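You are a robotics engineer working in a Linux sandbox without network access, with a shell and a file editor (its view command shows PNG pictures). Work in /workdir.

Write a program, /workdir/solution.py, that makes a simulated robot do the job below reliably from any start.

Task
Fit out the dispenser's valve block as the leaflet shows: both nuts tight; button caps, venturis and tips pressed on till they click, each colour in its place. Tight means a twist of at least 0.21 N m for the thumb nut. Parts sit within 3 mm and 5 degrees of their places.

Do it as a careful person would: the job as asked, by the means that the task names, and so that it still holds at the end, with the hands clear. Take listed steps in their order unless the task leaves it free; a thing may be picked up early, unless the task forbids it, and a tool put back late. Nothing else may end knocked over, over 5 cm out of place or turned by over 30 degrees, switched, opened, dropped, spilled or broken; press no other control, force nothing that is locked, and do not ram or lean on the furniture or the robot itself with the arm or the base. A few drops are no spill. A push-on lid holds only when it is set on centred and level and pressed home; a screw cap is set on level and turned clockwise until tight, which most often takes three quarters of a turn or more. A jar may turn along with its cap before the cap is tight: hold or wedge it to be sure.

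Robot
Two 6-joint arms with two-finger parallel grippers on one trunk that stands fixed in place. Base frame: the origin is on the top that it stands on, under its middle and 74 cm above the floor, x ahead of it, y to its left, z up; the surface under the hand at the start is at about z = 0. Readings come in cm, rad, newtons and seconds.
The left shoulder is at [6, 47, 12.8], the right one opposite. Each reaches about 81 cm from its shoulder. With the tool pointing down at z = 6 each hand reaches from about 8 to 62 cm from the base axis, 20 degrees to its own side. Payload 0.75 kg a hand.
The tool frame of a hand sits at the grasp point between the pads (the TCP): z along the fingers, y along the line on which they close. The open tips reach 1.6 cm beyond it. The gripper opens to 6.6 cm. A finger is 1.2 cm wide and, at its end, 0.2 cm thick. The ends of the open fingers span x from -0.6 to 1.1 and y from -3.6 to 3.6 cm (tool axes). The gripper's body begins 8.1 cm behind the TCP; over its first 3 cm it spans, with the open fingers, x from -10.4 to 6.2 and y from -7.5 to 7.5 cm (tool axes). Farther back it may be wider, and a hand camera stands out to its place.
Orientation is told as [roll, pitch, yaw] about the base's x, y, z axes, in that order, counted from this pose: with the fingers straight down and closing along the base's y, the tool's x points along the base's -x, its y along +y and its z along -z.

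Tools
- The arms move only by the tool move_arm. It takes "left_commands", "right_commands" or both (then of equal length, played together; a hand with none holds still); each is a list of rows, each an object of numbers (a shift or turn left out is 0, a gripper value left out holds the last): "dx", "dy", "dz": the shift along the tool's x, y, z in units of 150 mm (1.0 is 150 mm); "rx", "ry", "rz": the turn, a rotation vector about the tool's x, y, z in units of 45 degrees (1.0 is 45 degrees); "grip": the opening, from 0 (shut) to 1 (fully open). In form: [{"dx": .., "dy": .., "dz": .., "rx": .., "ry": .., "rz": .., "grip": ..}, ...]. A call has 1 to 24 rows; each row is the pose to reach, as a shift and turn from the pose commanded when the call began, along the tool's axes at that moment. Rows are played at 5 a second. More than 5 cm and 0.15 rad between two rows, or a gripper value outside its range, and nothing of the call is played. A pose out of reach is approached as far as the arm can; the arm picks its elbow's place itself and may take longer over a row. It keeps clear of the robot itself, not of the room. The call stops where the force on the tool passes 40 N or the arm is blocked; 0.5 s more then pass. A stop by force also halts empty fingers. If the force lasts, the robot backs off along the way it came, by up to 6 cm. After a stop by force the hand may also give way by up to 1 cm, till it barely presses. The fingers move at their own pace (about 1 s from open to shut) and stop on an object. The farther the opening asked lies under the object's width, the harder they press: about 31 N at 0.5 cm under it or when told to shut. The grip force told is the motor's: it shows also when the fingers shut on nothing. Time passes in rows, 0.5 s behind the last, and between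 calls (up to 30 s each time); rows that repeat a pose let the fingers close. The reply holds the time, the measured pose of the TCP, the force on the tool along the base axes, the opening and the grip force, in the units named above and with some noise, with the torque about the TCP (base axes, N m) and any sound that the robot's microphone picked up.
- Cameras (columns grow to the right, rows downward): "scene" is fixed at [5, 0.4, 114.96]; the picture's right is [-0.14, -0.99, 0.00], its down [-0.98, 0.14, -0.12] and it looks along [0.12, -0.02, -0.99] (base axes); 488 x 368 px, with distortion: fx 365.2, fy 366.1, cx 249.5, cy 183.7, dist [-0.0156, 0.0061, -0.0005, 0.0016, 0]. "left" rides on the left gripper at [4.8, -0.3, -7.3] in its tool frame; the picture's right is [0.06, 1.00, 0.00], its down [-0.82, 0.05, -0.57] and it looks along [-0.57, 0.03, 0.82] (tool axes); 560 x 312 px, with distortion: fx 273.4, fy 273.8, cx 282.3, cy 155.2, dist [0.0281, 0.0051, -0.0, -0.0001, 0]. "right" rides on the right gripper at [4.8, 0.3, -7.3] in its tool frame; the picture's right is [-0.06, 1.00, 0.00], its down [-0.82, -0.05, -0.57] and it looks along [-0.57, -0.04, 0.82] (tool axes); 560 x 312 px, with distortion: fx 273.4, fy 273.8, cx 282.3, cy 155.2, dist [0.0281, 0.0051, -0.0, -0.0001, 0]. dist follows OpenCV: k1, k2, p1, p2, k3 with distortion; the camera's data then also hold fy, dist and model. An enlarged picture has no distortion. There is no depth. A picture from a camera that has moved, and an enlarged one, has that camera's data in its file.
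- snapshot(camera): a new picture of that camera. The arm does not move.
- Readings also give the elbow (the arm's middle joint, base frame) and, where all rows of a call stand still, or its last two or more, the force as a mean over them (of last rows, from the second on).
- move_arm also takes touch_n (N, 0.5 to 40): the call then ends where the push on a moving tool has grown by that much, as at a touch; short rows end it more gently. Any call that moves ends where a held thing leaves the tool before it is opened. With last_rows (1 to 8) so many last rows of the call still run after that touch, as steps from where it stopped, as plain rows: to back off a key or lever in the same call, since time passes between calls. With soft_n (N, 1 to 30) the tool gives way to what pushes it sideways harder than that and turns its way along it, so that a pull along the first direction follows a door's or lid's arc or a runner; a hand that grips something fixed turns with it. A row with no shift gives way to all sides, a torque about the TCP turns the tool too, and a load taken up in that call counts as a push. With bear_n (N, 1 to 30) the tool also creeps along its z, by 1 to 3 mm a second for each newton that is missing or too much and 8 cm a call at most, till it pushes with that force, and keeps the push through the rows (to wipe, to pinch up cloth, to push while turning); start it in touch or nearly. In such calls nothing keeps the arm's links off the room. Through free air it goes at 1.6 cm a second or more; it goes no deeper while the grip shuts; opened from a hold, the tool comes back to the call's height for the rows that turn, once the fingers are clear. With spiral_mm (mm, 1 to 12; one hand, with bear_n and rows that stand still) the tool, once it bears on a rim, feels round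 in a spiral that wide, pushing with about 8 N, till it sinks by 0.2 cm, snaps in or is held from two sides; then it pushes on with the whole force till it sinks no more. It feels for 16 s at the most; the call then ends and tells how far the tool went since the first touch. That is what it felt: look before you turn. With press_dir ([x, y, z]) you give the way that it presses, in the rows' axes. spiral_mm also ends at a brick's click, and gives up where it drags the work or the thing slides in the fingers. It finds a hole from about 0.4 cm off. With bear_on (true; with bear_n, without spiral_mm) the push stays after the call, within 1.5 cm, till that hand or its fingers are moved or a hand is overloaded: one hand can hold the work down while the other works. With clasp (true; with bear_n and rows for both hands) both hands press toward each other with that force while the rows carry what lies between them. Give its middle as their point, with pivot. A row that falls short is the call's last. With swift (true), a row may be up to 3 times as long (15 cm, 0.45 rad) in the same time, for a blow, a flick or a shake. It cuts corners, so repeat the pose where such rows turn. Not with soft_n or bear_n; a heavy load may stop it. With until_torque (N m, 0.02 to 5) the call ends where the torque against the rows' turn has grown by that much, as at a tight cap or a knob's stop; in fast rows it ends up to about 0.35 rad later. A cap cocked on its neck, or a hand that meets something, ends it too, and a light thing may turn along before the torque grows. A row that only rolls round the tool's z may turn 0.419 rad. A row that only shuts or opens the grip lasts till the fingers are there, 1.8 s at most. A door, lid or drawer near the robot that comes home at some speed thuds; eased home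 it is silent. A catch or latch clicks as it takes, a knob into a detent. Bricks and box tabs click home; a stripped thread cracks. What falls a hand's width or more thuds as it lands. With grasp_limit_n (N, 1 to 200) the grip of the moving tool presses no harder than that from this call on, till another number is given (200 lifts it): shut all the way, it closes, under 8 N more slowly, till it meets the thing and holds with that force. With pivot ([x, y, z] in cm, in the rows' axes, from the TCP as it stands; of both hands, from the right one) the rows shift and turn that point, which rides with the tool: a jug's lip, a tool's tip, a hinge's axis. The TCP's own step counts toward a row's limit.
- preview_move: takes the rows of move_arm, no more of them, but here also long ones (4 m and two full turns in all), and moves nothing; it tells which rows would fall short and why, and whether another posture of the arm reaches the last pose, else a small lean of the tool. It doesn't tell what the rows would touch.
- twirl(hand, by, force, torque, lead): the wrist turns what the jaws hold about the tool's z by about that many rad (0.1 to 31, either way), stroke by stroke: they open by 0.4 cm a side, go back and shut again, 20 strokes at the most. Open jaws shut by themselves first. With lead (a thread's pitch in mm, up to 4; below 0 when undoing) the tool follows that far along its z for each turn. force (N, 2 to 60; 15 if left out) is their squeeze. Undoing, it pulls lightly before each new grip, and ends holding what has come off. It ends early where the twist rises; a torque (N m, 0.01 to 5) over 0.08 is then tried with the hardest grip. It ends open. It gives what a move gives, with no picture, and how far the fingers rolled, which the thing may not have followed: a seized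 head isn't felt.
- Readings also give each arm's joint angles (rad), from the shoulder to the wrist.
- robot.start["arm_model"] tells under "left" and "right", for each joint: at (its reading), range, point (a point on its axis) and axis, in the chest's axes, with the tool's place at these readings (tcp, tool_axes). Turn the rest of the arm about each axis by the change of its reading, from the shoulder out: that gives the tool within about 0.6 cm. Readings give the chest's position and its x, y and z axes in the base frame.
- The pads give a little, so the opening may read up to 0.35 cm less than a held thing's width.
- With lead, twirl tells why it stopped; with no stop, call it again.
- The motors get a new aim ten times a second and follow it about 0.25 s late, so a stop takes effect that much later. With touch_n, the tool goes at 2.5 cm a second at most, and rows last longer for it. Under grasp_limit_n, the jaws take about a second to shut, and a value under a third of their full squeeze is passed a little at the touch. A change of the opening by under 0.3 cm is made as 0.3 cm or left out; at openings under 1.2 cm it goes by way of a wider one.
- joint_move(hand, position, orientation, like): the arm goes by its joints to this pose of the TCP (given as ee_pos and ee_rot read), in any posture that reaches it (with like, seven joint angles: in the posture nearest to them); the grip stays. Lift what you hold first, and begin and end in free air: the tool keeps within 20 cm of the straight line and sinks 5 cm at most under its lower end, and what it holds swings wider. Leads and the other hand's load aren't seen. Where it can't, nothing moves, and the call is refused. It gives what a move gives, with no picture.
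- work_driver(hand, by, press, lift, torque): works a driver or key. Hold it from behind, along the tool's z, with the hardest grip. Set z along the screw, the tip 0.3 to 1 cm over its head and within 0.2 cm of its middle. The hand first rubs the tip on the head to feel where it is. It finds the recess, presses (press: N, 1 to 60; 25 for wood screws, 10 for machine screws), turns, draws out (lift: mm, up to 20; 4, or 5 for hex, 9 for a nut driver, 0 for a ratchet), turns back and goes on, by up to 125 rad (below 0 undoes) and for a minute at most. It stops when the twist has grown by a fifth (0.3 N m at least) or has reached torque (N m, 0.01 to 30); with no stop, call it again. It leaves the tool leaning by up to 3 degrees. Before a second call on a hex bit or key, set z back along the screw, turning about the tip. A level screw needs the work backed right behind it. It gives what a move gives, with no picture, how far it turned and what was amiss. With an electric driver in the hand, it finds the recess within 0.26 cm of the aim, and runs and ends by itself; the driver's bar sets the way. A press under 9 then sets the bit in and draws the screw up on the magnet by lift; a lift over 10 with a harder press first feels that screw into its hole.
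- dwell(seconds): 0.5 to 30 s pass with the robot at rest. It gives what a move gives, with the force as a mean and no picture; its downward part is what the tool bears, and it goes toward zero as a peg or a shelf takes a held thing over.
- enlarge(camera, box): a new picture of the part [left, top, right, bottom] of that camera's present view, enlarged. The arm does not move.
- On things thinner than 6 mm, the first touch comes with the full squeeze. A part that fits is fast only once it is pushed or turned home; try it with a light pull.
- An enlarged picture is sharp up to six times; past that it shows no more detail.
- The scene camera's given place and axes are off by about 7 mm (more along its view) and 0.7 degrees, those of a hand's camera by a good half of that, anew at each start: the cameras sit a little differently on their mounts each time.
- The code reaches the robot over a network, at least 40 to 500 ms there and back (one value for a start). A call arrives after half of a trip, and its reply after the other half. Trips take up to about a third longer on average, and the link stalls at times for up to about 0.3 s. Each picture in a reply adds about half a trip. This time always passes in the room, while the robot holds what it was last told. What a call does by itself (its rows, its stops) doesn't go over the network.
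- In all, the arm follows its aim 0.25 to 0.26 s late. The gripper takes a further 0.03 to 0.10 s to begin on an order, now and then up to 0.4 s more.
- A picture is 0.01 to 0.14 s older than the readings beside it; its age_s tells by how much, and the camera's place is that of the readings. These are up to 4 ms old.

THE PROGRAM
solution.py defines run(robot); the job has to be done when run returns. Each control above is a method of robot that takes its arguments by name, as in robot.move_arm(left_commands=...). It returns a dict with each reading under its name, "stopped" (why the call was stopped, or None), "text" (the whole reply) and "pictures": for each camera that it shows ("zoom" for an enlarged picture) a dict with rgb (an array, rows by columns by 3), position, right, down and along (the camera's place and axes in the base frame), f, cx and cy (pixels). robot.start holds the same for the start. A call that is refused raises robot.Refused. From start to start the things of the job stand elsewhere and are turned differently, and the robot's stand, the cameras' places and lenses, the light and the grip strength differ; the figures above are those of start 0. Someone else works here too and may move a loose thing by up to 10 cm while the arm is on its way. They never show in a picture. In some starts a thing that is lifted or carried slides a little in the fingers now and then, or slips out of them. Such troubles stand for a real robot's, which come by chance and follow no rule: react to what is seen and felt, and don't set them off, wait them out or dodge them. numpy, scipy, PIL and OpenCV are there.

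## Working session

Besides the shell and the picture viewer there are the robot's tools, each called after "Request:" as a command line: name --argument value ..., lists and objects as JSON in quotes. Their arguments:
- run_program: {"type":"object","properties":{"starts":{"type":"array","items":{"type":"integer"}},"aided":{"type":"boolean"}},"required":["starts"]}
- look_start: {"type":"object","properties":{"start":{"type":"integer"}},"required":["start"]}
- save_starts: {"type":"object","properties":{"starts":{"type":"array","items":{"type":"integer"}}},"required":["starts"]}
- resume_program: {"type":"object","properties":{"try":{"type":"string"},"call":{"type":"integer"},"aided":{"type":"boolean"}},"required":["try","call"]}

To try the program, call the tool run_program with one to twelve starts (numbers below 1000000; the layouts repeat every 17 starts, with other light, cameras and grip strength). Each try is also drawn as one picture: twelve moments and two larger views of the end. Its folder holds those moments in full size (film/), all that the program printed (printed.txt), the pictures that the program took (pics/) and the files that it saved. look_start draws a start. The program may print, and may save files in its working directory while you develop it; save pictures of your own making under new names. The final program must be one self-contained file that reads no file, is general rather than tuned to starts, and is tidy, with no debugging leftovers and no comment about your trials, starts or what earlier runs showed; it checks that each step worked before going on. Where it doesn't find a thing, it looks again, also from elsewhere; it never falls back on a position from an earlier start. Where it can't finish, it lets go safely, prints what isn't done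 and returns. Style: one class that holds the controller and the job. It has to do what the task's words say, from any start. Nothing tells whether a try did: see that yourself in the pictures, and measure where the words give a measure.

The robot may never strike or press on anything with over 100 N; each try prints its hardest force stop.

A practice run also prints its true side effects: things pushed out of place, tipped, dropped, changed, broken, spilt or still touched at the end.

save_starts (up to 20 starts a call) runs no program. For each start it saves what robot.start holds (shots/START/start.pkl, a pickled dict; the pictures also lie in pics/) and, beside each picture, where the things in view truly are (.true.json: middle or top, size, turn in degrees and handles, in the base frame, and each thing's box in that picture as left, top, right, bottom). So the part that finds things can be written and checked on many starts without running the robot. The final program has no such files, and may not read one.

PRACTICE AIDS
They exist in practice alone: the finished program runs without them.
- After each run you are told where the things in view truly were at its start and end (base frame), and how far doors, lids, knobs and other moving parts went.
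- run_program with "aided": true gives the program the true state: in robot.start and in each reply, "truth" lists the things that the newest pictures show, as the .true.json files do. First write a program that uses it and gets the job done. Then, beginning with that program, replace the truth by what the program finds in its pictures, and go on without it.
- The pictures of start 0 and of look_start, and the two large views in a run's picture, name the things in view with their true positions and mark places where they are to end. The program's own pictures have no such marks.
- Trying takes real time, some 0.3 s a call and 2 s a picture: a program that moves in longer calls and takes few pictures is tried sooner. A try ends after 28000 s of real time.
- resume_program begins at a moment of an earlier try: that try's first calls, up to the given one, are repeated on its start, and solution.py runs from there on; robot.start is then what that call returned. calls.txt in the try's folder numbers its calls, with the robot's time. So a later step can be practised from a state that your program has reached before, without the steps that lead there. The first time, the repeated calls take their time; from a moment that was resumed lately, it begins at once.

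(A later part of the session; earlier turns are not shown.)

```bash
cd /workdir && sed -n 1,420p dev/sol.py
```

```text
"""Fits out the dispenser's valve block: strainers, plate, nuts, caps, venturis, tips.

Lengths are in cm, angles in rad, poses are 4 x 4 matrices in the base frame.  A round
part's frame has its origin in the middle of the end that goes down and z along its axis.
"""
import itertools
from types import SimpleNamespace

import cv2
import numpy as np
from scipy.optimize import least_squares
from scipy.spatial.transform import Rotation

# The arms.
SIDE = {'left': 1.0, 'right': -1.0}
OTHER = {'left': 'right', 'right': 'left'}
SHOULDER = {hand: np.array([6.0, 47.0 * side, 12.8]) for hand, side in SIDE.items()}
UPPER_ARM, ELBOW_SET, FOREARM, HAND = np.hypot(6, 30), np.arctan2(6, 30), 30.0, 19.97
JOINT_LOW = np.array([-1.08, -0.9, 0.42, -2.9, 0.4, -2.95])
JOINT_HIGH = np.array([1.29, 1.17, 2.75, 2.9, 2.12, 2.95])
FINGERS_DOWN = np.diag([-1.0, 1.0, -1.0])
OPEN, SHUT = 6.6, 0.05
PAD_X, FINGERTIP = 0.33, 1.63
SAG = np.array([0, 2.6, 2.06, 12, 7.5, 0]) * 1e-3
GIVE = np.array([4, 3.0, 3.0, 12, 7.5, 15]) * 1e-3
FRICTION = np.array([2.5, 0, 5, 2, 2.5, 3.5]) * 1e-3
LOAD_FRICTION = np.array([0, 1.9, 0, 0, 0, 0]) * 1e-3
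PICTURE = (560, 312)

# The valve block: origin on its top under the middle of the stems, x to the rear.
COLUMNS = (9.9, 3.3, -3.3, -9.9)
BLOCK_HEIGHT = 4.0
BLOCK_BODY = ((-8.57, -16.42, -BLOCK_HEIGHT), (4.89, 16.42, 0.0))
SOCKETS = {'tip': (-6.93, 0.78, 0.42, 1.11), 'venturi': (-3.63, 1.225, 0.83, 1.6),
           'strainer': (2.685, 1.28, 0.93, 1.58)}
STEM = [(0.835, 0), (0.835, 1.63), (0.56, 1.63), (0.56, 3.92), (0.4, 3.92), (0.4, 4.55), (0.28, 4.75)]
STUDS = ((1.3, 14.62), (1.3, -14.62))
STUD = [(0.9, 0), (0.9, 2.88), (0.32, 2.88), (0.32, 5.08)]
BLOCK_LUGS = (((-3.2, -19, -BLOCK_HEIGHT), (-0.5, 19, -2.4)), ((1.1, 0, -3.0), (3.1, 18.6, -0.8)))
# The plate (origin in the middle of its underside), the rests under it, and the boards.
PLATE_BODY = ((-2.7, -16.2, 0), (2.7, 16.2, 0.8))
PLATE_HOLES = [(-1.3, y, 0.7) for y in COLUMNS] + [(0, y, 0.405) for _, y in STUDS]
REST_HEIGHT = 1.4
RESTS = [((-4.1, y - 0.7, -REST_HEIGHT), (4.1, y + 0.7, 0)) for y in (-6.45, 6.45)]
BOARD_BODY = ((-7.5, -10, 0), (7.5, 10, 1.8))
# The leaflet (origin in the middle of its lower edge), the leaning box that holds its easel,
# and a wider one that the arm keeps out of.
LEAFLET_WIDTH, LEAFLET_LEAN = 21, 0.53
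EASEL, EASEL_BERTH = ((-0.2, -21.4, 0), (16.5, 21.4, 34)), ((-1.5, -22.8, 8), (16.5, 22.8, 36))
# How far the bench runs behind the block and to its sides.
BENCH = (42, 61.5)

# The round parts: outline (radius, z), further circles (radius, z), and the colours they show.
PROFILES = {
    'strainer': [(0.76, 0), (0.9, 0.18), (0.9, 1.5), (1.15, 1.5), (1.15, 2.7)],
    'nut': [(1.0, 0), (1.0, 0.3), (1.35, 0.3), (1.35, 1.5)],
    'cap': [(1.3, 0), (1.3, 1.52), (1.15, 1.75)],
    'venturi': [(0.645, 0), (0.79, 0.15), (0.79, 1.5), (1.135, 1.5), (1.135, 3.5), (0.735, 4.2), (0.585, 4.2),
                (0.585, 4.8), (0.705, 4.8), (0.537, 5.6)],
    'tip': [(0.28, 0), (0.4, 0.14), (0.4, 1.0), (0.75, 1.0), (0.75, 2.6), (0.44, 3.0)]}
CIRCLES = {'strainer': [(0.635, 2.7)], 'cap': [(0.41, 0)],
           'venturi': [(0.8, z) for z in (0.43, 0.61, 0.88, 1.06)] + [(0.372, 5.6)], 'tip': []}
# Where a part is held: the z on its axis, and the tool's z at which that point lies.
HOLDS = {'strainer': (2.0, 1.15), 'nut': (0.8, 1.05), 'cap': (0.88, 1.0), 'venturi': (2.5, 0.95),
         'tip': (1.8, 1.25), 'plate': (0.25, 0.9)}
# How far above its seat a part first meets it.
ENTRY = {'strainer': 1.5, 'plate': 2.2, 'nut': 1.4, 'cap': 0.85, 'venturi': 1.5, 'tip': 1.0}
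# How much wider than a part the fingers open (freely, in a tight place), how far from it they pause,
# and the cost of putting it down on its way.
SLACKS, HOVER, DETOUR = (1.3, 0.7), 2.5, 1.5
# Ways to take a part: the extra cost, the fingers' slack, whether they reach less deep, how far askew.
TAKES = ((0, SLACKS[0], False, 0), (0.5, SLACKS[1], False, 0), (1.5, SLACKS[0], True, 0), (2, SLACKS[1], True, 0),
         (3.5, SLACKS[0] + 0.3, False, 0.45), (3.5, SLACKS[0] + 0.3, False, -0.45))
# Circles of another colour, how likely each kind is to stand, to lie and to stand on its head,
# and its tilt when it lies.
MARKS = {'nut': [(0.5, 0), (0.5, 1.5)], 'venturi': [(0.82, 0.55), (0.82, 0.95)]}
STANCES = {'strainer': (1, 0.85, 0.85), 'nut': (1, 0.85, 0.98), 'cap': (1, 0.94, 0.98),
           'venturi': (0.85, 1, 0), 'tip': (0.7, 1, 0.8)}
LYING = dict.fromkeys(STANCES, np.pi / 2) | {'strainer': 1.43}
# The leaflet's steps in their order, and what goes where, from left to right.
COLOURS = {'strainer': ['pale'] * 4, 'plate': ['slate'], 'nut': ['black'] * 2,
           'cap': ['blue', 'green', 'red', 'yellow'], 'venturi': ['black'] * 4,
           'tip': ['orange', 'purple', 'teal', 'pink']}
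SNAPPING = ('cap', 'venturi', 'tip')
# The nuts: how far above its seat the thread takes, its pitch, the angle from lobe to lobe,
# and the twists (N m) at which a nut counts as snug and to which it is then tightened.
THREAD, PITCH, LOBE, SNUG, TIGHT = 0.75, 0.127, np.pi / 4, 0.12, 0.36
# Hue (degrees), its spread, and the range of saturation, once the block looks grey.
HUES = {'blue': (221, 16, 0.48, 1), 'green': (135, 24, 0.33, 1), 'red': (5, 11, 0.55, 1),
        'yellow': (46, 11, 0.68, 1), 'orange': (24, 10, 0.7, 1), 'purple': (276, 28, 0.33, 1),
        'teal': (178, 15, 0.42, 1), 'pink': (336, 20, 0.2, 0.65)}


def pose(place=(0, 0, 0), turn=(0, 0, 0)):
    """Poses from places and rotation vectors (either may be a stack)."""
    place, turn = np.broadcast_arrays(np.asarray(place, float), np.asarray(turn, float))
    out = np.zeros(place.shape[:-1] + (4, 4))
    turns = Rotation.from_rotvec(np.array(turn).reshape(-1, 3)).as_matrix()
    out[..., :3, :3] = turns.reshape(place.shape + (3,))
    out[..., :3, 3] = place
    out[..., 3, 3] = 1
    return out


def spin(axis, angle):
    """Poses that turn about the x (0), y (1) or z (2) axis."""
    angle = np.asarray(angle, float)
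    out = np.zeros(angle.shape + (4, 4)) + np.eye(4)
    i, j = (axis + 1) % 3, (axis + 2) % 3
    out[..., i, i] = out[..., j, j] = np.cos(angle)
    out[..., j, i] = np.sin(angle)
    out[..., i, j] = -np.sin(angle)
    return out


def inverse(frame):
    return np.linalg.inv(frame)


def twist(frame):
    """A pose as six numbers: its place and its rotation vector."""
    turn = Rotation.from_matrix(frame[..., :3, :3]).as_rotvec()
    return np.concatenate([frame[..., :3, 3], turn], -1)


def apply(frame, points):
    return np.asarray(points) @ np.swapaxes(frame[..., :3, :3], -1, -2) + frame[..., None, :3, 3]


def lifted(frame, height):
    return pose((0, 0, height)) @ frame


def between(start, end, count):
    """Poses along the straight way from one pose to another."""
    steps = np.linspace(0, twist(inverse(start) @ end), count)
    return start @ pose(steps[:, :3], steps[:, 3:])


def norm(vectors):
    return np.linalg.norm(vectors, axis=-1)


def links(hand, joints):
    """The frames of the six joints and of the tool."""
    q, mirror = np.moveaxis(np.asarray(joints), -1, 0), -SIDE[hand]
    steps = (pose(SHOULDER[hand]) @ spin(2, mirror * q[0]), spin(1, q[1] + ELBOW_SET),
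             pose((0, 0, UPPER_ARM)) @ spin(1, q[2] - ELBOW_SET),
             pose((0, 0, FOREARM)) @ spin(2, mirror * q[3]), spin(1, q[4]),
             spin(2, mirror * q[5]), pose((0, 0, HAND)))
    return list(itertools.accumulate(steps, np.matmul))


def forward(hand, joints):
    return links(hand, joints)[-1]


def backward(hand, tool):
    """Joint angles for tool poses, elbow up and wrist bent down; a far pose all but stretches the arm."""
    mirror = -SIDE[hand]
    wrist = tool[..., :3, 3] - HAND * tool[..., :3, 2] - SHOULDER[hand]
    waist = np.arctan2(wrist[..., 1], wrist[..., 0])
    cosine = (norm(wrist) ** 2 - UPPER_ARM ** 2 - FOREARM ** 2) / (2 * UPPER_ARM * FOREARM)
    bend = np.arccos(np.clip(cosine, -1, 0.985))
    lean = (np.arctan2(norm(wrist[..., :2]), wrist[..., 2])
            - np.arctan2(FOREARM * np.sin(bend), UPPER_ARM + FOREARM * np.cos(bend)))
    rest = spin(1, -lean - bend) @ spin(2, -waist) @ tool
    return np.stack([mirror * waist, lean - ELBOW_SET, bend + ELBOW_SET,
                     mirror * np.arctan2(rest[..., 1, 2], rest[..., 0, 2]),
                     np.arccos(np.clip(rest[..., 2, 2], -1, 1)),
                     mirror * np.arctan2(rest[..., 2, 1], -rest[..., 2, 0])], -1)


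def torques(hand, joints, point, force, reach=6):
    """Joint torques (N m) of a force (N) at a point that the first `reach` joints carry."""
    frames, out = links(hand, joints), np.zeros(np.shape(joints))
    for k in range(reach):
        axis = frames[k][..., :3, 1] if k in (1, 2, 4) else -SIDE[hand] * frames[k][..., :3, 2]
        out[..., k] = (axis * np.cross(point - frames[k][..., :3, 3], force)).sum(-1) / 100
    return out


def weight(hand, joints):
    """Joint torques of the arm's own weight."""
    frames = links(hand, joints)
    masses = ((1, (0, 0, 15), 7.8), (2, (0, 0, 15), 6.9), (5, (-1, 0, 9), 8.8))
    return sum(torques(hand, joints, (frames[k] @ pose(at))[..., :3, 3], (0, 0, -load), k + 1)
               for k, at, load in masses)


def solid(frame, half, rounding=0.0):
    """An obstacle: a box about a frame, its upright edges rounded (fully: a cylinder)."""
    return SimpleNamespace(frame=frame, half=np.array(half, float), rounding=rounding,
                           extent=np.abs(frame[:3, :3]) @ half)


def crate(frame, corners):
    low, high = np.array(corners, float)
    return solid(frame @ pose((low + high) / 2), (high - low) / 2)


def drums(frame, profile):
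    """Cylinders that enclose a turned profile."""
    walls = []
    for (r0, z0), (r1, z1) in zip(profile, profile[1:]):
        if walls and z1 > z0 and abs(walls[-1][0] - max(r0, r1)) < 0.17:
            walls[-1] = max(walls[-1][0], r0, r1), walls[-1][1], z1
        elif z1 > z0:
            walls.append((max(r0, r1), z0, z1))
    return [solid(frame @ pose((0, 0, (z0 + z1) / 2)), (r, r, (z1 - z0) / 2), r) for r, z0, z1 in walls]


def gaps(points, solids, most=3.0):
    """The distance from each point to the nearest of the solids, up to `most`."""
    flat = np.ascontiguousarray(np.reshape(points, (-1, 3)).T)
    out, low, high = np.full(flat.shape[1], most), flat.min(1, initial=np.inf), flat.max(1, initial=-np.inf)
    for body in solids:
        centre, extent = body.frame[:3, 3], body.extent + most
        if (centre + extent < low).any() or (centre - extent > high).any():
            continue
        near = np.flatnonzero(flat[2] < centre[2] + extent[2])
        for k in (1, 0):
            near = near[np.abs(flat[k, near] - centre[k]) < extent[k]]
        x, y, top = np.abs(body.frame[:3, :3].T @ (flat[:, near] - centre[:, None])) - body.half[:, None]
        x, y = x + body.rounding, y + body.rounding
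        side = np.hypot(np.maximum(x, 0), np.maximum(y, 0)) + np.minimum(np.maximum(x, y), 0) - body.rounding
        gap = np.hypot(np.maximum(side, 0), np.maximum(top, 0)) + np.minimum(np.maximum(side, top), 0)
        out[near] = np.minimum(out[near], gap)
    return out.reshape(np.shape(points)[:-1])


def finger(width, side, depths):
    """Points round a finger's cross sections at these tool z."""
    stations, points = (-4.8, -4.0, 1.63), []
    for z in depths:
        back, front, inner, outer = (np.interp(z, stations, row) for row in (
            (-2.6, -1.7, -0.14), (2.6, 2.0, 0.83), (0.4, 0.38, 0.0), (2.6, 2.35, 0.15)))
        across = np.linspace(back, front, 3 + int((front - back) / 1.6))
        points += [(x, side * (width / 2 + y), z) for x in across for y in (inner, outer)]
        points += [(x, side * (width / 2 + (inner + outer) / 2), z) for x in (back, front) if outer > 1]
    return np.array(points)


def hand_points(width):
    """Points on the hand in the tool frame, and the extra room that each of them needs."""
    depths = np.linspace(1.63, -4.8, 10)
    body = [(x, y, -6.2) for x in (-2.2, 0, 2.2) for y in np.linspace(-7.5, 7.5, 11)]
    rim = ((3.8, -6.4), (5.3, -6.7), (6.2, -7.7), (6.2, -10), (-4, -8.1), (-5.2, -8.1), (-6.4, -8.1),
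           (-7.7, -8.3), (-9, -9.6), (-10.4, -11), (-9, -14), (4, -14), (-4, -19), (4, -19), (0, -24))
    body += [(x, y, z) for x, z in rim for y in (-2.3, 0, 2.3)]
    points = np.vstack([finger(width, 1, depths), finger(width, -1, depths), body])
    return points, np.interp(points[:, 2], (-7, -2, 1.63), (0.5, 0.1, 0))


def shape(lathes=(), boxes=(), rings=(), lines=(), cores=()):
    """Something to be seen: turned profiles (x, y, [(radius, z), ...]), boxes (low, high), further
    circles (x, y, radius, z), further lines (start, end), and walls that hide but don't show."""
    rings, shoulders, walls, lines = list(rings), [], [], list(lines)
    for x, y, profile in lathes:
        legs = np.diff([(0, profile[0][1]), *profile, (0, profile[-1][1])], axis=0)
        slopes = np.arctan2(legs[:, 1], legs[:, 0])
        for step, before, after in zip(profile, slopes, slopes[1:]):
            rings += [(x, y, *step)] * bool(abs(after - before) > 0.83)
            shoulders += [(x, y, *step, before, after)] * bool(0 < after - before <= 0.83)
        walls += [(x, y, *a, *b) for a, b in zip(profile, profile[1:]) if b[1] > a[1]]
    for low, high in boxes:
        corners = list(itertools.product(*zip(low, high)))
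        lines += [(a, b) for a, b in itertools.combinations(corners, 2)
                  if np.count_nonzero(np.subtract(a, b)) == 1]
    return SimpleNamespace(rings=rings + shoulders, sides=walls, walls=np.reshape([*walls, *cores], (-1, 6)),
                           lines=np.array(lines, float), boxes=np.array(boxes, float))


def circle(radius, z, count=16):
    angle = np.arange(count) * 2 * np.pi / count
    return np.c_[radius * np.cos(angle), radius * np.sin(angle), np.full(count, z)]


def grid(x, y, step):
    """Level points a step apart, up to so far from the origin along x and y."""
    rows = [step * np.arange(-round(most / step), round(most / step) + 1) for most in (x, y, 0)]
    return np.stack(np.meshgrid(*rows), -1).reshape(-1, 3)


def nut_shape():
    """The thumb nut: a knob with eight lobes on a round collar, and a brass bush through both."""
    _, (collar, step), _, (_, top) = PROFILES['nut']
    radii = 1.305 - 0.115 * np.cos(np.arange(48) * np.pi / 3)
    rims = [circle(radii, z, 48) for z in (step, top)]
    form = shape(rings=[(0, 0, collar, 0)] + [(0, 0, r, z) for r in (0.43, 0.59) for z in (0, top)] * 2,
                 lines=[line for rim in rims for line in zip(rim, np.roll(rim, 1, 0))],
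                 cores=[(0, 0, collar, 0, collar, step), (0, 0, radii.min(), step, radii.min(), top)])
    form.sides = shape([(0, 0, PROFILES['nut'])]).sides
    return form


def outline(form, eye, step):
    """Points and directions of the edges and outlines of a shape, as seen from the eye."""
    lines = list(form.lines)
    for x, y, r0, z0, r1, z1 in form.sides:
        view = eye - (x, y, z0)
        cosine = (r0 + (r1 - r0) / (z1 - z0) * view[2]) / max(norm(view[:2]), 1e-6)
        for sign in (1, -1) if abs(cosine) < 0.97 else ():
            angle = np.arctan2(view[1], view[0]) + sign * np.arccos(cosine)
            lines.append(np.array([(x + r * np.cos(angle), y + r * np.sin(angle), z)
                                   for r, z in ((r0, z0), (r1, z1))]))
    points, ways = [], []
    for a, b in lines:
        count = int(np.clip(norm(b - a) / step, 1, 50))
        points.append(a + (np.arange(count)[:, None] + 0.5) / count * (b - a))
        ways.append(np.tile((b - a) / norm(b - a), (count, 1)))
    for x, y, r, z, *slopes in form.rings:
        angle = np.linspace(0, 2 * np.pi, max(int(2 * np.pi * r / step), 8), endpoint=False)
        if slopes:  # a rounded shoulder shows only where one of its sides is turned away
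            outward = (eye[0] - x) * np.cos(angle) + (eye[1] - y) * np.sin(angle) - r
            angle = angle[np.prod([outward * np.sin(a) - (eye[2] - z) * np.cos(a) for a in slopes], 0) < 0]
        points.append(np.stack([x + r * np.cos(angle), y + r * np.sin(angle), z + 0 * angle], 1))
        ways.append(np.stack([-np.sin(angle), np.cos(angle), 0 * angle], 1))
    return np.vstack(points), np.vstack(ways)


def hidden(form, points, eye, slack=0.03):
    """Which points the shape hides from the eye (all in the shape's frame)."""
    ray = eye - points
    ray[np.abs(ray) < 1e-9] = 1e-9
    x, y, r0, z0, r1, z1 = form.walls.T[:, :, None]
    ends = (z0 + slack / 3 - points[:, 2]) / ray[:, 2], (z1 - slack / 3 - points[:, 2]) / ray[:, 2]
    near, far = np.maximum(np.minimum(*ends), 0), np.minimum(np.maximum(*ends), 1)
    slope = (r1 - r0) / (z1 - z0)
    radius, growth = r0 - slack + slope * (points[:, 2] - z0), slope * ray[:, 2]
    dx, dy = points[:, 0] - x, points[:, 1] - y
    a = ray[:, 0] ** 2 + ray[:, 1] ** 2 - growth ** 2
    b = dx * ray[:, 0] + dy * ray[:, 1] - radius * growth
    c = dx ** 2 + dy ** 2 - radius ** 2
    nearest = np.clip(-b / np.where(np.abs(a) < 1e-9, 1e-9, a), near, far)
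    depth = np.minimum.reduce([(a * t + 2 * b) * t + c for t in (near, far, nearest)])
    out = ((near < far) & (depth < 0)).any(0)
    for low, high in form.boxes:
        ends = (low + slack - points) / ray, (high - slack - points) / ray
        out |= np.maximum(np.minimum(*ends).max(1), 0) < np.minimum(np.maximum(*ends).min(1), 1)
    return out


def project(shot, points):
    """Pixels of points of the base frame."""
    local = apply(inverse(shot.camera), points)
    return local[:, :2] / np.maximum(local[:, 2:], 0.5) * shot.f + shot.centre


def cell_of(pixels):
    """Columns and rows of the picture for these pixels."""
    return np.clip(np.round(pixels), 0, np.subtract(PICTURE, 1)).astype(int).T


def on_level(shot, pixels, height):
    """Where the rays through these pixels meet a level plane."""
    flat = (np.asarray(pixels, float) - shot.centre) / shot.f
    rays = np.concatenate([flat, np.ones_like(flat[..., :1])], -1) @ shot.camera[:3, :3].T
    eye = shot.camera[:3, 3]
    return eye + rays * (height - eye[2]) / np.minimum(rays[..., 2:], -0.05)


def hulls(shot, form, frame):
    """The outlines in the picture of each wall of a turned shape."""
    angle = np.linspace(0, 2 * np.pi, 20, endpoint=False)
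    x, y, r0, z0, r1, z1 = form.walls.T[:, :, None]
    rims = np.concatenate([np.stack([x + r * np.cos(angle), y + r * np.sin(angle), z + 0 * angle], -1)
                           for r, z in ((r0, z0), (r1, z1))], 1)
    return project(shot, apply(frame, rims.reshape(-1, 3))).reshape(len(rims), -1, 2)


def fill(mask, groups, value=1):
    """Paint the convex hull of each group of pixels."""
    for pixels in groups:
        if len(pixels) > 2:
            corners = cv2.convexHull(np.clip(pixels * 16, -1e6, 1e6).round().astype(np.int32))
            cv2.fillConvexPoly(mask, corners, value, shift=4)
    return mask


def grain(tone):
    """For each pixel, the doubled angle of the edge's normal, as a vector of up to unit length."""
    gx, gy = (cv2.Sobel(np.log(tone + 20), cv2.CV_32F, *order) / 4 for order in ((1, 0), (0, 1)))
    xx, xy, yy = (cv2.transform(a * b, np.ones((1, 3))) for a, b in ((gx, gx), (gx, gy), (gy, gy)))
    return np.dstack([xx - yy, 2 * xy]) / (xx + yy + 0.08 ** 2)[..., None]


def disc(radius):
    return cv2.getStructuringElement(cv2.MORPH_ELLIPSE, (2 * max(int(radius), 1) + 1,) * 2)


def opened(mask, radius):
    """A mask without the specks and threads that are thinner than a disc."""
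    return cv2.morphologyEx(np.uint8(mask), cv2.MORPH_OPEN, disc(radius))


def middle(kind, frame):
    return frame[..., :3, 3] + frame[..., :3, 2] * LENGTH[kind] / 2


def resting(kind, place, tilt, heading=0.0):
    """A part that stands (tilt 0), lies (a right angle) or stands on its head at a place on a surface."""
    height = RADIUS[kind] if abs(np.cos(tilt)) < 0.5 else LENGTH[kind] / 2
    return lifted(pose(place), height) @ spin(2, heading) @ spin(1, tilt) @ pose((0, 0, -LENGTH[kind] / 2))


def stances(kind):
    """The tilts and headings in which a part may rest."""
    return [(tilt, heading * np.pi / 12) for tilt, odds in zip((0, LYING[kind], np.pi), STANCES[kind])
            for heading in range(24 if tilt == LYING[kind] else odds > 0)]


def flipped(kind, frame, eye):
    """A part the other way round, resting where its bulk looks the same from the eye."""
    if kind == 'plate':
        return frame @ spin(2, np.pi)
    about = pose(apply(frame, [(0, 0, HOLDS[kind][0])])[0])
    other = about @ spin(2 * lies(frame), np.pi) @ inverse(about) @ frame
    ray = middle(kind, other) - eye
    return pose(ray * (middle(kind, frame) - middle(kind, other))[2] / ray[2]) @ other
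```

```bash
cd /workdir && sed -n 420,860p dev/sol.py
```

```text
    return pose(ray * (middle(kind, frame) - middle(kind, other))[2] / ray[2]) @ other


def turned(kind, frame, angle):
    """A part turned about the upright through its middle."""
    about = pose(middle(kind, frame))
    return about @ spin(2, angle) @ inverse(about) @ frame


def likelihood(kind, frame):
    """How likely a part is to rest in this stance."""
    return STANCES[kind][1 - round(frame[2, 2])] if kind in STANCES else 1


def surface(body):
    """Points all over an obstacle."""
    angle = np.arange(12) * np.pi / 6 + np.pi / 12
    way = np.c_[np.cos(angle), np.sin(angle)]
    rim = np.sign(way) * (body.half[:2] - body.rounding) + way * body.rounding
    rim = np.linspace(rim, np.roll(rim, 1, 0), 12).reshape(-1, 2)
    return apply(body.frame, np.vstack([np.c_[rim, np.full(len(rim), z)]
                                        for z in np.linspace(-1, 1, 9) * body.half[2]]))


def attitudes():
    """Tool poses at the origin that point down or lean, every way round, and the lean of each."""
    lean, heading, roll = (np.radians(angles.ravel()) for angles in np.meshgrid(
        np.arange(0, 51, 10), np.arange(0, 360, 30), np.arange(0, 360, 15)))
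    return spin(2, heading) @ spin(1, np.pi + lean) @ spin(2, roll), lean


PARK = {hand: pose((27, 46 * side, 22), (0, np.pi, 0)) for hand, side in SIDE.items()}
BLOCK_POSTS = ([(x, y, [(r, 0), (r, top)]) for x, r, _, top in SOCKETS.values() for y in COLUMNS]
               + [(0, y, STEM) for y in COLUMNS] + [(x, y, STUD) for x, y in STUDS])
BLOCK = shape(BLOCK_POSTS, [BLOCK_BODY],
              [(x, y, bore, top) for x, _, bore, top in SOCKETS.values() for y in COLUMNS])
PLATE = shape(boxes=[PLATE_BODY], rings=[(*hole, PLATE_BODY[1][2]) for hole in PLATE_HOLES])
BOARD = shape(boxes=[BOARD_BODY])
LEAFLET = shape(lines=[((0, -LEAFLET_WIDTH, 0), (0, LEAFLET_WIDTH, 0))]
                + [((0, y, 0), (8 * np.tan(LEAFLET_LEAN), y, 8)) for y in (-LEAFLET_WIDTH, LEAFLET_WIDTH)])
ROBOT = [solid(pose(), (5.5, 5.5, 60), 5.5)] + [
    solid(pose((*place[:2], 0)), (r, r, top), r) for place in SHOULDER.values() for r, top in ((10.8, 1.0), (7, 12))]
FORMS = {kind: shape([(0, 0, PROFILES[kind])], rings=[(0, 0, *ring) for ring in rings])
         for kind, rings in CIRCLES.items()} | {'plate': PLATE, 'nut': nut_shape()}
FACES = FORMS | {'nut': shape([(0, 0, PROFILES['nut'])])}
RADIUS = {kind: max(r for r, _ in profile) for kind, profile in PROFILES.items()} | {'plate': PLATE_BODY[1][0]}
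LENGTH = {kind: profile[-1][1] for kind, profile in PROFILES.items()} | {'plate': PLATE_BODY[1][2]}


def grips(kind):
    """Tool poses in a part's frame, and the part's width between the fingers for each."""
    height, depth = HOLDS[kind]
    angles = np.radians(np.arange(-180, 180, 7.5))
    pads = pose((-PAD_X * (0.6 if kind == 'nut' else 1), 0, -depth))
    heights = height + (0.3 if kind == 'strainer' else 0.15) * np.cos(angles)
    across = pose(np.outer(heights, (0, 0, 1))) @ spin(1, np.pi + angles) @ pads
    if kind == 'plate':
        holds = np.concatenate([spin(2, turn) @ across for turn in (np.pi / 2, -np.pi / 2)])
        return holds, np.full(len(holds), 2 * RADIUS[kind])
    along = pose((0, 0, LENGTH[kind] / 2)) @ spin(0, np.array([1, -1]) * np.pi / 2) @ pads
    return np.concatenate([across, along]), np.r_[np.full(len(across), 2 * RADIUS[kind]), [LENGTH[kind]] * 2]


def new_part(kind, colour, frame=None, merit=0.0):
    """A part as far as it is known.  Its state is loose, held, seated or gone."""
    return SimpleNamespace(kind=kind, colour=colour, frame=frame, merit=merit, state='loose', examined=False,
                           doubts=0, setbacks=0, trail=[])


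def centre_of(part):
    return middle(part.kind, part.frame)


def lies(frame):
    return abs(frame[2, 2]) < 0.7


def on_block(part):
    return centre_of(part)[2] > BLOCK_HEIGHT + 0.3


def bodies(parts):
    """These parts as obstacles."""
    return [body for part in parts for body in (
        [crate(part.frame, PLATE_BODY)] if part.kind == 'plate' else drums(part.frame, PROFILES[part.kind]))]


def overlap(part, other):
    """Whether a part is thought to be where another is, at whatever height."""
    return gaps(np.r_[centre_of(part)[:2], centre_of(other)[2]], bodies([other])) < 0.6 * RADIUS[part.kind]


def skin(kind):
    """Points on a part, in its own frame."""
    if kind == 'plate':
        (x0, y0, z0), (x1, y1, _) = PLATE_BODY
        return np.array([(x, y, z0) for x in np.linspace(x0, x1, 4) for y in np.linspace(y0, y1, 25)])
    return np.vstack([circle(r, z, 8) for r, z in PROFILES[kind]])


class Fitter:
    """The controller and the job."""

    def __init__(self, robot):
        self.robot = robot
        self.reply = robot.start
        self.offset = {hand: np.zeros(6) for hand in SIDE}
        self.given = {hand: self.given_mount(hand) for hand in SIDE}
        self.mount = dict(self.given)
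        self.lens = {hand: {'f': picture['f'], 'centre': (picture['cx'], picture['cy'])}
                     for hand, picture in robot.start['pictures'].items()}
        self.held = {hand: None for hand in SIDE}
        self.tried = {hand: [] for hand in SIDE}
        self.aim, self.adrift = {}, set()
        for hand in SIDE:
            self.lose_aim(hand)
        self.sightings, self.greys = [], {hand: [] for hand in SIDE}
        self.block = self.rests = self.leaflet = None
        self.boards, self.parts, self.done, self.clicked = [], [], set(), False

    # ---------------------------------------------------------------- readings

    def call(self, name, **arguments):
        """Use a control, keep its readings and listen for a part that clicks home or pops off again.
        A refusal counts as a stop."""
        try:
            reply = getattr(self.robot, name)(**arguments)
        except self.robot.Refused as refusal:
            reply = {'stopped': f'refused: {refusal}', 'text': ''}
        self.reply = {**self.reply, **reply}
        snap, pop = (reply.get('text', '').rfind(sound) for sound in ('snap', 'pop'))
        self.clicked = self.clicked if snap == pop else snap > pop
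        return self.reply

    def read_pose(self, hand):
        frame = pose(self.reply[hand + '_ee_pos'])
        turn = Rotation.from_euler('xyz', self.reply[hand + '_ee_rot'])
        frame[:3, :3] = turn.as_matrix() @ FINGERS_DOWN
        return frame

    def given_mount(self, hand):
        picture = self.reply['pictures'][hand]
        axes = np.transpose([picture[axis] for axis in ('right', 'down', 'along')])
        camera = pose(picture['position'], Rotation.from_matrix(axes).as_rotvec())
        return inverse(self.read_pose(hand)) @ camera

    def joints(self, hand):
        """The true joint angles."""
        return backward(hand, self.read_pose(hand)) + self.offset[hand]

    def tool(self, hand):
        """The true pose of the tool."""
        return forward(hand, self.joints(hand))

    def width(self, hand):
        return self.reply[hand + '_width']

    # ---------------------------------------------------------------- room to move

    def those(self, state, kind=None):
        return [part for part in self.parts if part.state == state and kind in (None, part.kind)]

    def scenery(self):
        """What stands on the bench, other than the boards and the loose parts."""
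        out = list(ROBOT)
        if self.block is not None:
            out += [crate(self.block, corners) for corners in (BLOCK_BODY, *BLOCK_LUGS)]
            for x, y, profile in BLOCK_POSTS:
                out += drums(self.block @ pose((x, y, 0)), profile)
        if self.leaflet is not None:
            out += [crate(self.leaflet @ spin(1, LEAFLET_LEAN), EASEL)]
        if self.rests is not None:
            out += [crate(self.rests, corners) for corners in RESTS]
        return out + bodies(self.those('seated'))

    def obstacles(self, without=None):
        """Everything that a hand may not touch; until the bench is known, a wide berth."""
        out = self.scenery() + [crate(frame, BOARD_BODY) for frame in self.boards]
        out += bodies(part for part in self.those('loose') if part is not without)
        if self.leaflet is not None:
            out += [crate(self.leaflet @ spin(1, LEAFLET_LEAN), EASEL_BERTH)]
        if self.block is not None:
            wall = BENCH[0] if self.leaflet is not None else 26
            out += [crate(self.block, ((wall, -90, -5), (wall + 30, 90, 90)))]
        if not self.parts:
            out += [crate(pose(), ((-10, -70, 0), (70, 70, 6)))]
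        return out

    @staticmethod
    def room(tools, width, solids, load=np.zeros((0, 3)), most=3.0):
        """For each tool pose, the least gap between the hand with its load and anything else."""
        points, extra = hand_points(width)
        points, extra = apply(tools, np.vstack([points, load])), np.r_[extra, np.zeros(len(load))]
        return np.minimum((np.minimum(gaps(points, solids, most + 0.5), points[..., 2]) - extra).min(-1), most)

    @staticmethod
    def own_room(hand, tools, width):
        """About how far the hand is from where the arm would refuse it for its own base."""
        points = apply(tools, [(0, width / 2, -1.7), (0, -width / 2, -1.7), (0, 0, -11.2), (-5.6, 0, -17.4)])
        away = np.hypot(norm(points[..., :2] - SHOULDER[hand][:2]), np.maximum(points[..., 2] - 3.5, 0))
        return (away - (13.8, 13.8, 18.2, 19.5)).min(-1)

    def strain(self, hand, tools, width=OPEN, berth=2.3):
        """How awkward each tool pose is for the arm: infinite where it can't be taken with this berth
        to its base.  Poses that were tried in vain count as awkward."""
        joints, near = backward(hand, tools), self.own_room(hand, tools, width)
        spare = np.minimum(joints - JOINT_LOW, JOINT_HIGH - joints)
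        cost = 4 * (np.maximum(0.25 - spare, 0) ** 2).sum(-1) + 0.4 * np.maximum(3 - near, 0) ** 2
        for tried in self.tried[hand]:
            cost += 2 * np.exp(-(norm((tools - tried)[..., :3, 3]) / 3) ** 2
                               - ((tools - tried)[..., :3, :3] ** 2).sum((-1, -2)) / 0.3)
        return np.where((spare.min(-1) > 0) & (near > berth), cost, np.inf)

    # ---------------------------------------------------------------- moving

    def lose_aim(self, hand):
        """The arm's commanded pose is no longer known: guess it from where the arm hangs."""
        self.aim[hand] = forward(hand, self.at_rest(hand, self.joints(hand)))
        self.adrift.add(hand)

    def regain_aim(self, hand):
        """Lift the hand clear and give the arm its aim in full, for the rows that follow."""
        start, tool = self.joints(hand), self.tool(hand)
        clear = np.clip(self.raised(hand, start, tool[2, 3] + 1.5), JOINT_LOW, JOINT_HIGH)
        self.follow(hand, self.timed(hand, [start, clear], 0.6), False)
        aim = self.aim[hand]
        turn = Rotation.from_matrix(aim[:3, :3] @ FINGERS_DOWN).as_euler('xyz')
        if not self.call('joint_move', hand=hand, position=aim[:3, 3].tolist(), orientation=turn.tolist(),
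                         like=np.insert(backward(hand, aim), 2, 0).tolist())['stopped']:
            self.adrift.discard(hand)

    def play(self, hand, commands, openings=(), **options):
        """Send joint commands as rows, with openings of the fingers by row; False if the arm was
        stopped or fell short."""
        aims, fingers, openings = [self.aim[hand]], {}, dict(openings)
        for index, aim in enumerate(forward(hand, commands)):
            if index in openings:
                fingers[len(aims)] = {'grip': min(openings[index] / OPEN, 1.0)}
            step = twist(inverse(aims[-1]) @ aim)
            aims += list(between(aims[-1], aim, int(max(norm(step[:3]) / 4.7, norm(step[3:]) / 0.14)) + 2)[1:])
        for first in range(1, len(aims), 24):
            batch = np.array(aims[first:first + 24])
            steps = twist(inverse(self.aim[hand]) @ batch) / ([15] * 3 + [np.pi / 4] * 3)
            rows = [dict(zip(('dx', 'dy', 'dz', 'rx', 'ry', 'rz'), step), **fingers.get(index, {}))
                    for index, step in enumerate(steps.tolist(), first)]
            self.call('move_arm', **{hand + '_commands': rows}, **options)
            self.aim[hand] = batch[-1]
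            if self.reply['stopped'] or 'short by' in self.reply['text']:
                self.lose_aim(hand)
                return False
        return True

    def grip(self, hand, opening):
        self.call('move_arm', **{hand + '_commands': [{'grip': min(opening / OPEN, 1.0)}]})

    def roll(self, hand, angle, count, sink=0.0, **options):
        """Turn the tool about its z in so many rows; True if the turn was ended by the torque asked for."""
        rows = [{'rz': share * angle * 4 / np.pi, 'dz': share * sink / 15}
                for share in np.linspace(0, 1, count + 1)[1:].tolist()]
        stopped = self.call('move_arm', **{hand + '_commands': rows}, **options)['stopped']
        pivot = pose(options.get('pivot', (0, 0, 0)))
        self.aim[hand] = self.aim[hand] @ pivot @ pose((0, 0, sink), (0, 0, angle)) @ inverse(pivot)
        if stopped or 'short by' in self.reply['text']:
            self.lose_aim(hand)
        return 'torque grew' in (stopped or '')

    def at_rest(self, hand, joints):
        """The commands under which the joints hang at these true angles."""
        return joints - self.offset[hand] - SAG * weight(hand, joints)

    def follow(self, hand, path, exact=True, openings=(), **options):
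        """Run through true joint angles, one set a row, leading the joints by their sag and
        friction; at the end the lead for the friction is taken back, so that they don't creep."""
        path = np.array(path)
        load, rest = weight(hand, path), self.at_rest(hand, path)
        way = np.diff(path, axis=0, prepend=[self.joints(hand)])
        for k in range(1, len(way)):
            way[k] = np.where(np.abs(way[k]) < 5e-4, way[k] + way[k - 1], way[k])
        lead = rest + np.clip(way / 2.5e-3, -1, 1) * (FRICTION + LOAD_FRICTION * np.abs(load))
        return self.play(hand, np.vstack([lead] + [lead[-1]] * 2 * exact + [rest[-1]]), openings, **options)

    @staticmethod
    def timed(hand, corners, pace=1.0):
        """Rows along straight lines between joint angles, easing in and out."""
        fine = np.vstack([np.linspace(a, b, 25)[:-1] for a, b in zip(corners, corners[1:])]
                         + [corners[-1]])
        tools = forward(hand, fine)
        steps = twist(inverse(tools[:-1]) @ tools[1:])
        need = np.maximum(norm(steps[:, :3]) / 3.4, norm(steps[:, 3:]) / 0.115) / pace
        done = np.r_[0, np.cumsum(need + 1e-9)]
        count = int(np.ceil(done[-1] + 1))
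        speed = np.minimum(np.minimum(np.arange(count), np.arange(count)[::-1]) + 0.5, 1)
        marks = np.cumsum(speed) / speed.sum() * done[-1]
        return np.stack([np.interp(marks, done, column) for column in fine.T], 1)

    def glide(self, hand, tool, pace=0.3, exact=True):
        """Go straight to a tool pose near by."""
        return self.follow(hand, self.timed(hand, backward(hand, between(self.tool(hand), tool, 5)), pace), exact)

    def miss(self, hand, tool, points):
        """How far these points of the tool are from where a tool pose has them; height counts less."""
        return norm((apply(self.tool(hand), points) - apply(tool, points)) * (1, 1, 0.25)).max()

    def nudge(self, hand, tool, points, within):
        """Correct the arm till these points of the tool are where a tool pose has them.  Rows count from
        a commanded pose that is never told, so the reckoned one is drawn toward how the arm hangs."""
        for _ in range(7):
            if self.miss(hand, tool, points) < within:
                break
            drift = twist(inverse(self.aim[hand]) @ forward(hand, self.at_rest(hand, self.joints(hand))))
            pull = pose(0.3 * drift[:3].clip(-0.3, 0.3), 0.15 * drift[3:].clip(-0.006, 0.006))
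            self.aim[hand] = self.aim[hand] @ pull
            if not self.follow(hand, [backward(hand, tool)]):
                break

    def raised(self, hand, joints, height):
        """The same tool pose, lifted till its lowest point is that high, as far as the arm can."""
        tool = forward(hand, joints)
        lowest = apply(tool, np.vstack([self.carried(hand), hand_points(OPEN)[0]]))[:, 2].min()
        tool = lifted(tool, max(height - lowest, 0))
        for _ in range(30):
            out = backward(hand, tool)
            if out[2] > min(joints[2], 0.6) - 1e-6:
                break
            inward = (SHOULDER[hand] - tool[:3, 3] + HAND * tool[:3, 2]) * (1, 1, 0)
            tool = pose(0.3 * inward / norm(inward)) @ tool
        return np.clip(out, np.minimum(JOINT_LOW, joints), np.maximum(JOINT_HIGH, joints))

    def carried(self, hand):
        """Points on what the hand holds, in the tool frame."""
        part = self.held[hand]
        return np.zeros((0, 3)) if part is None else apply(part.in_hand, skin(part.kind))

    def route(self, hand, goal, opening):
        """The lowest of a few ways up, across and down that keeps clear of everything, if need be
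        with the arm drawn in on the way; None if all of them would touch something."""
        start, solids, load = self.joints(hand), self.obstacles(), self.carried(hand)
        widths, best = (self.width(hand), max(self.width(hand), opening), opening), (-np.inf, None)
        drawn_in = backward(hand, PARK[hand])[1:5]
        for tucks, height in itertools.product(((), (0,), (1,), (0, 1)), (0, 5, 8, 11, 13, 16, 20, 25)):
            ends = [self.raised(hand, joints, height) for joints in (start, goal)]
            across = [ends[0], *(np.r_[ends[k][0], drawn_in, ends[k][5]] for k in tucks), ends[1]]
            legs = [forward(hand, path) for path in (np.linspace(start, ends[0], 8), np.vstack(np.linspace(
                across[:-1], across[1:], 50)), np.linspace(ends[1], goal, 8))]
            up, over, down = (np.minimum(self.room(leg, width, solids, load), self.own_room(hand, leg, width) + 0.5)
                              for leg, width in zip(legs, widths))
            close = not tucks and norm(ends[0] - ends[1]) < 0.15
            wanted = np.clip(min(up[0], down[-1]) - 0.1, 0.3, 2.0) if close else 2.0
            spare = min(over.min() - wanted, up.min() - min(up[0], 2.0) + 0.3, down.min() - min(down[-1], 2.0) + 0.3)
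            if spare - 0.1 * len(tucks) > best[0] and over.min() > 0.3 and down.min() > min(down[-1] - 0.1, 0):
                best = spare - 0.1 * len(tucks), [start, *across, goal]
                if spare >= 0:
                    break
        return best[1]

    def travel(self, hand, tool, exact=False, opening=None):
        """Go to a tool pose through free air, setting the fingers on the way; False if it isn't reached."""
        if hand in self.adrift:
            self.regain_aim(hand)
        corners = self.route(hand, backward(hand, tool), opening or self.width(hand))
        if corners:
            path, openings = self.timed(hand, corners), {}
            if opening and abs(opening - self.width(hand)) > 0.1:
                up, over = (norm(path - corners[k]).argmin() for k in (1, -2))
                wait = max(int(abs(opening - self.width(hand)) + 1) - (over - up), 0)
                path, openings = np.insert(path, [over] * wait, path[over], 0), {up: opening}
            if self.follow(hand, path, exact, openings) and norm((self.tool(hand) - tool)[:3, 3]) < 2:
                return True
            self.lose_aim(hand)
        self.tried[hand].append(tool)
        return False

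    def vantage(self, hand, point, distance, slant=0.0, bearing=None, lengthwise=None, past=()):
        """A tool pose from which the camera sees the point between the fingertips, looking down at about
        that slant; if asked, along a bearing, with a direction upright in the picture, or past obstacles."""
        tools = attitudes()[0]
        rays = (tools @ self.mount[hand])[:, :3, :3] @ (0, -0.1, 0.995)
        tools[:, :3, 3] = point - distance * rays - (tools @ self.mount[hand])[:, :3, 3]
        cost = (self.strain(hand, tools) + 6 * (np.arccos(-rays[:, 2].clip(-1, 1)) - slant) ** 2
                + 0.1 * norm(backward(hand, tools) - self.joints(hand)))
        if bearing is not None:
            cost += 3 * norm(rays[:, :2] - np.sin(slant) * np.array([np.cos(bearing), np.sin(bearing)]))
        if lengthwise is not None:
            cost += 8 * (tools[:, :3, 1] @ lengthwise) ** 2
        cost += 3 * (1.6 - gaps(point - np.multiply.outer((2.5, 4, 6, 9), rays), past, 1.6).min(0)) ** 2
        order, solids = np.argsort(cost)[:np.isfinite(cost).sum()], self.obstacles()
        for first in range(0, len(order), 100):
            batch = tools[order[first:first + 100]]
            clear = self.room(batch, OPEN, solids, self.carried(hand)) > 2.2
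            if clear.any():
                return SimpleNamespace(tool=batch[clear][0], cost=cost[order[first + clear.argmax()]])
        return None

    # ---------------------------------------------------------------- seeing

    def shoot(self, hand, box=(0, 0) + PICTURE):
        """An undistorted picture, with the readings that belong to it."""
        picture = self.call('enlarge', camera=hand, box=[float(v) for v in box])['pictures']['zoom']
        shot = SimpleNamespace(hand=hand, rgb=picture['rgb'], f=picture['f'], width=self.width(hand),
                               centre=np.array([picture['cx'], picture['cy']]),
                               reading=self.joints(hand) - self.offset[hand])
        return self.develop(shot)

    def zoom(self, hand, point, times=2.0):
        """An enlarged picture round a point."""
        camera = SimpleNamespace(camera=self.tool(hand) @ self.mount[hand], **self.lens[hand])
        half = np.array(PICTURE) / 2 / times
        centre = np.clip(project(camera, [point])[0], half, PICTURE - half)
        return self.shoot(hand, np.r_[centre - half, centre + half])

    def develop(self, shot):
        """Give a picture its true camera pose and mark the pixels that the fingers leave free."""
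        shot.tool = forward(shot.hand, shot.reading + self.offset[shot.hand])
        shot.camera = shot.tool @ self.mount[shot.hand]
        shot.tone = cv2.GaussianBlur(shot.rgb.astype(np.float32), (0, 0), 0.8)
        shot.free = self.past_fingers(shot)
        shot.grain = np.float16(cv2.GaussianBlur(grain(shot.tone) * shot.free[..., None], (0, 0), 1.5))
        return shot

    @staticmethod
    def past_fingers(shot):
        mask = np.ones(PICTURE[::-1], np.uint8)
        for side in (1, -1):
            corners = apply(shot.tool, finger(shot.width, side, np.array([1.63, -4.0, -4.8])))
            hull = cv2.convexHull(project(shot, corners).round().astype(np.int32))
            cv2.fillPoly(mask, [hull], 0)
            cv2.polylines(mask, [hull], True, 0, int(shot.f / 60) + 3)
        return mask > 0

    @staticmethod
    def edges(shot, form, frame, others=(), spacing=5):
        """The edge points of a shape that the picture should show: places, pixels and normals."""
        eye = shot.camera[:3, 3]
        local_eye = apply(inverse(frame), [eye])[0]
        local, ways = outline(form, local_eye, spacing * norm(local_eye) / shot.f)
        points = apply(frame, local)
        pixels = project(shot, points)
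        seen = ((pixels > 3) & (pixels < np.subtract(PICTURE, 4))).all(1)
        seen &= apply(inverse(shot.camera), points)[:, 2] > 2
        seen[seen] = shot.free[pixels[seen, 1].astype(int), pixels[seen, 0].astype(int)]
        for body, place in [(form, frame), *others]:
```

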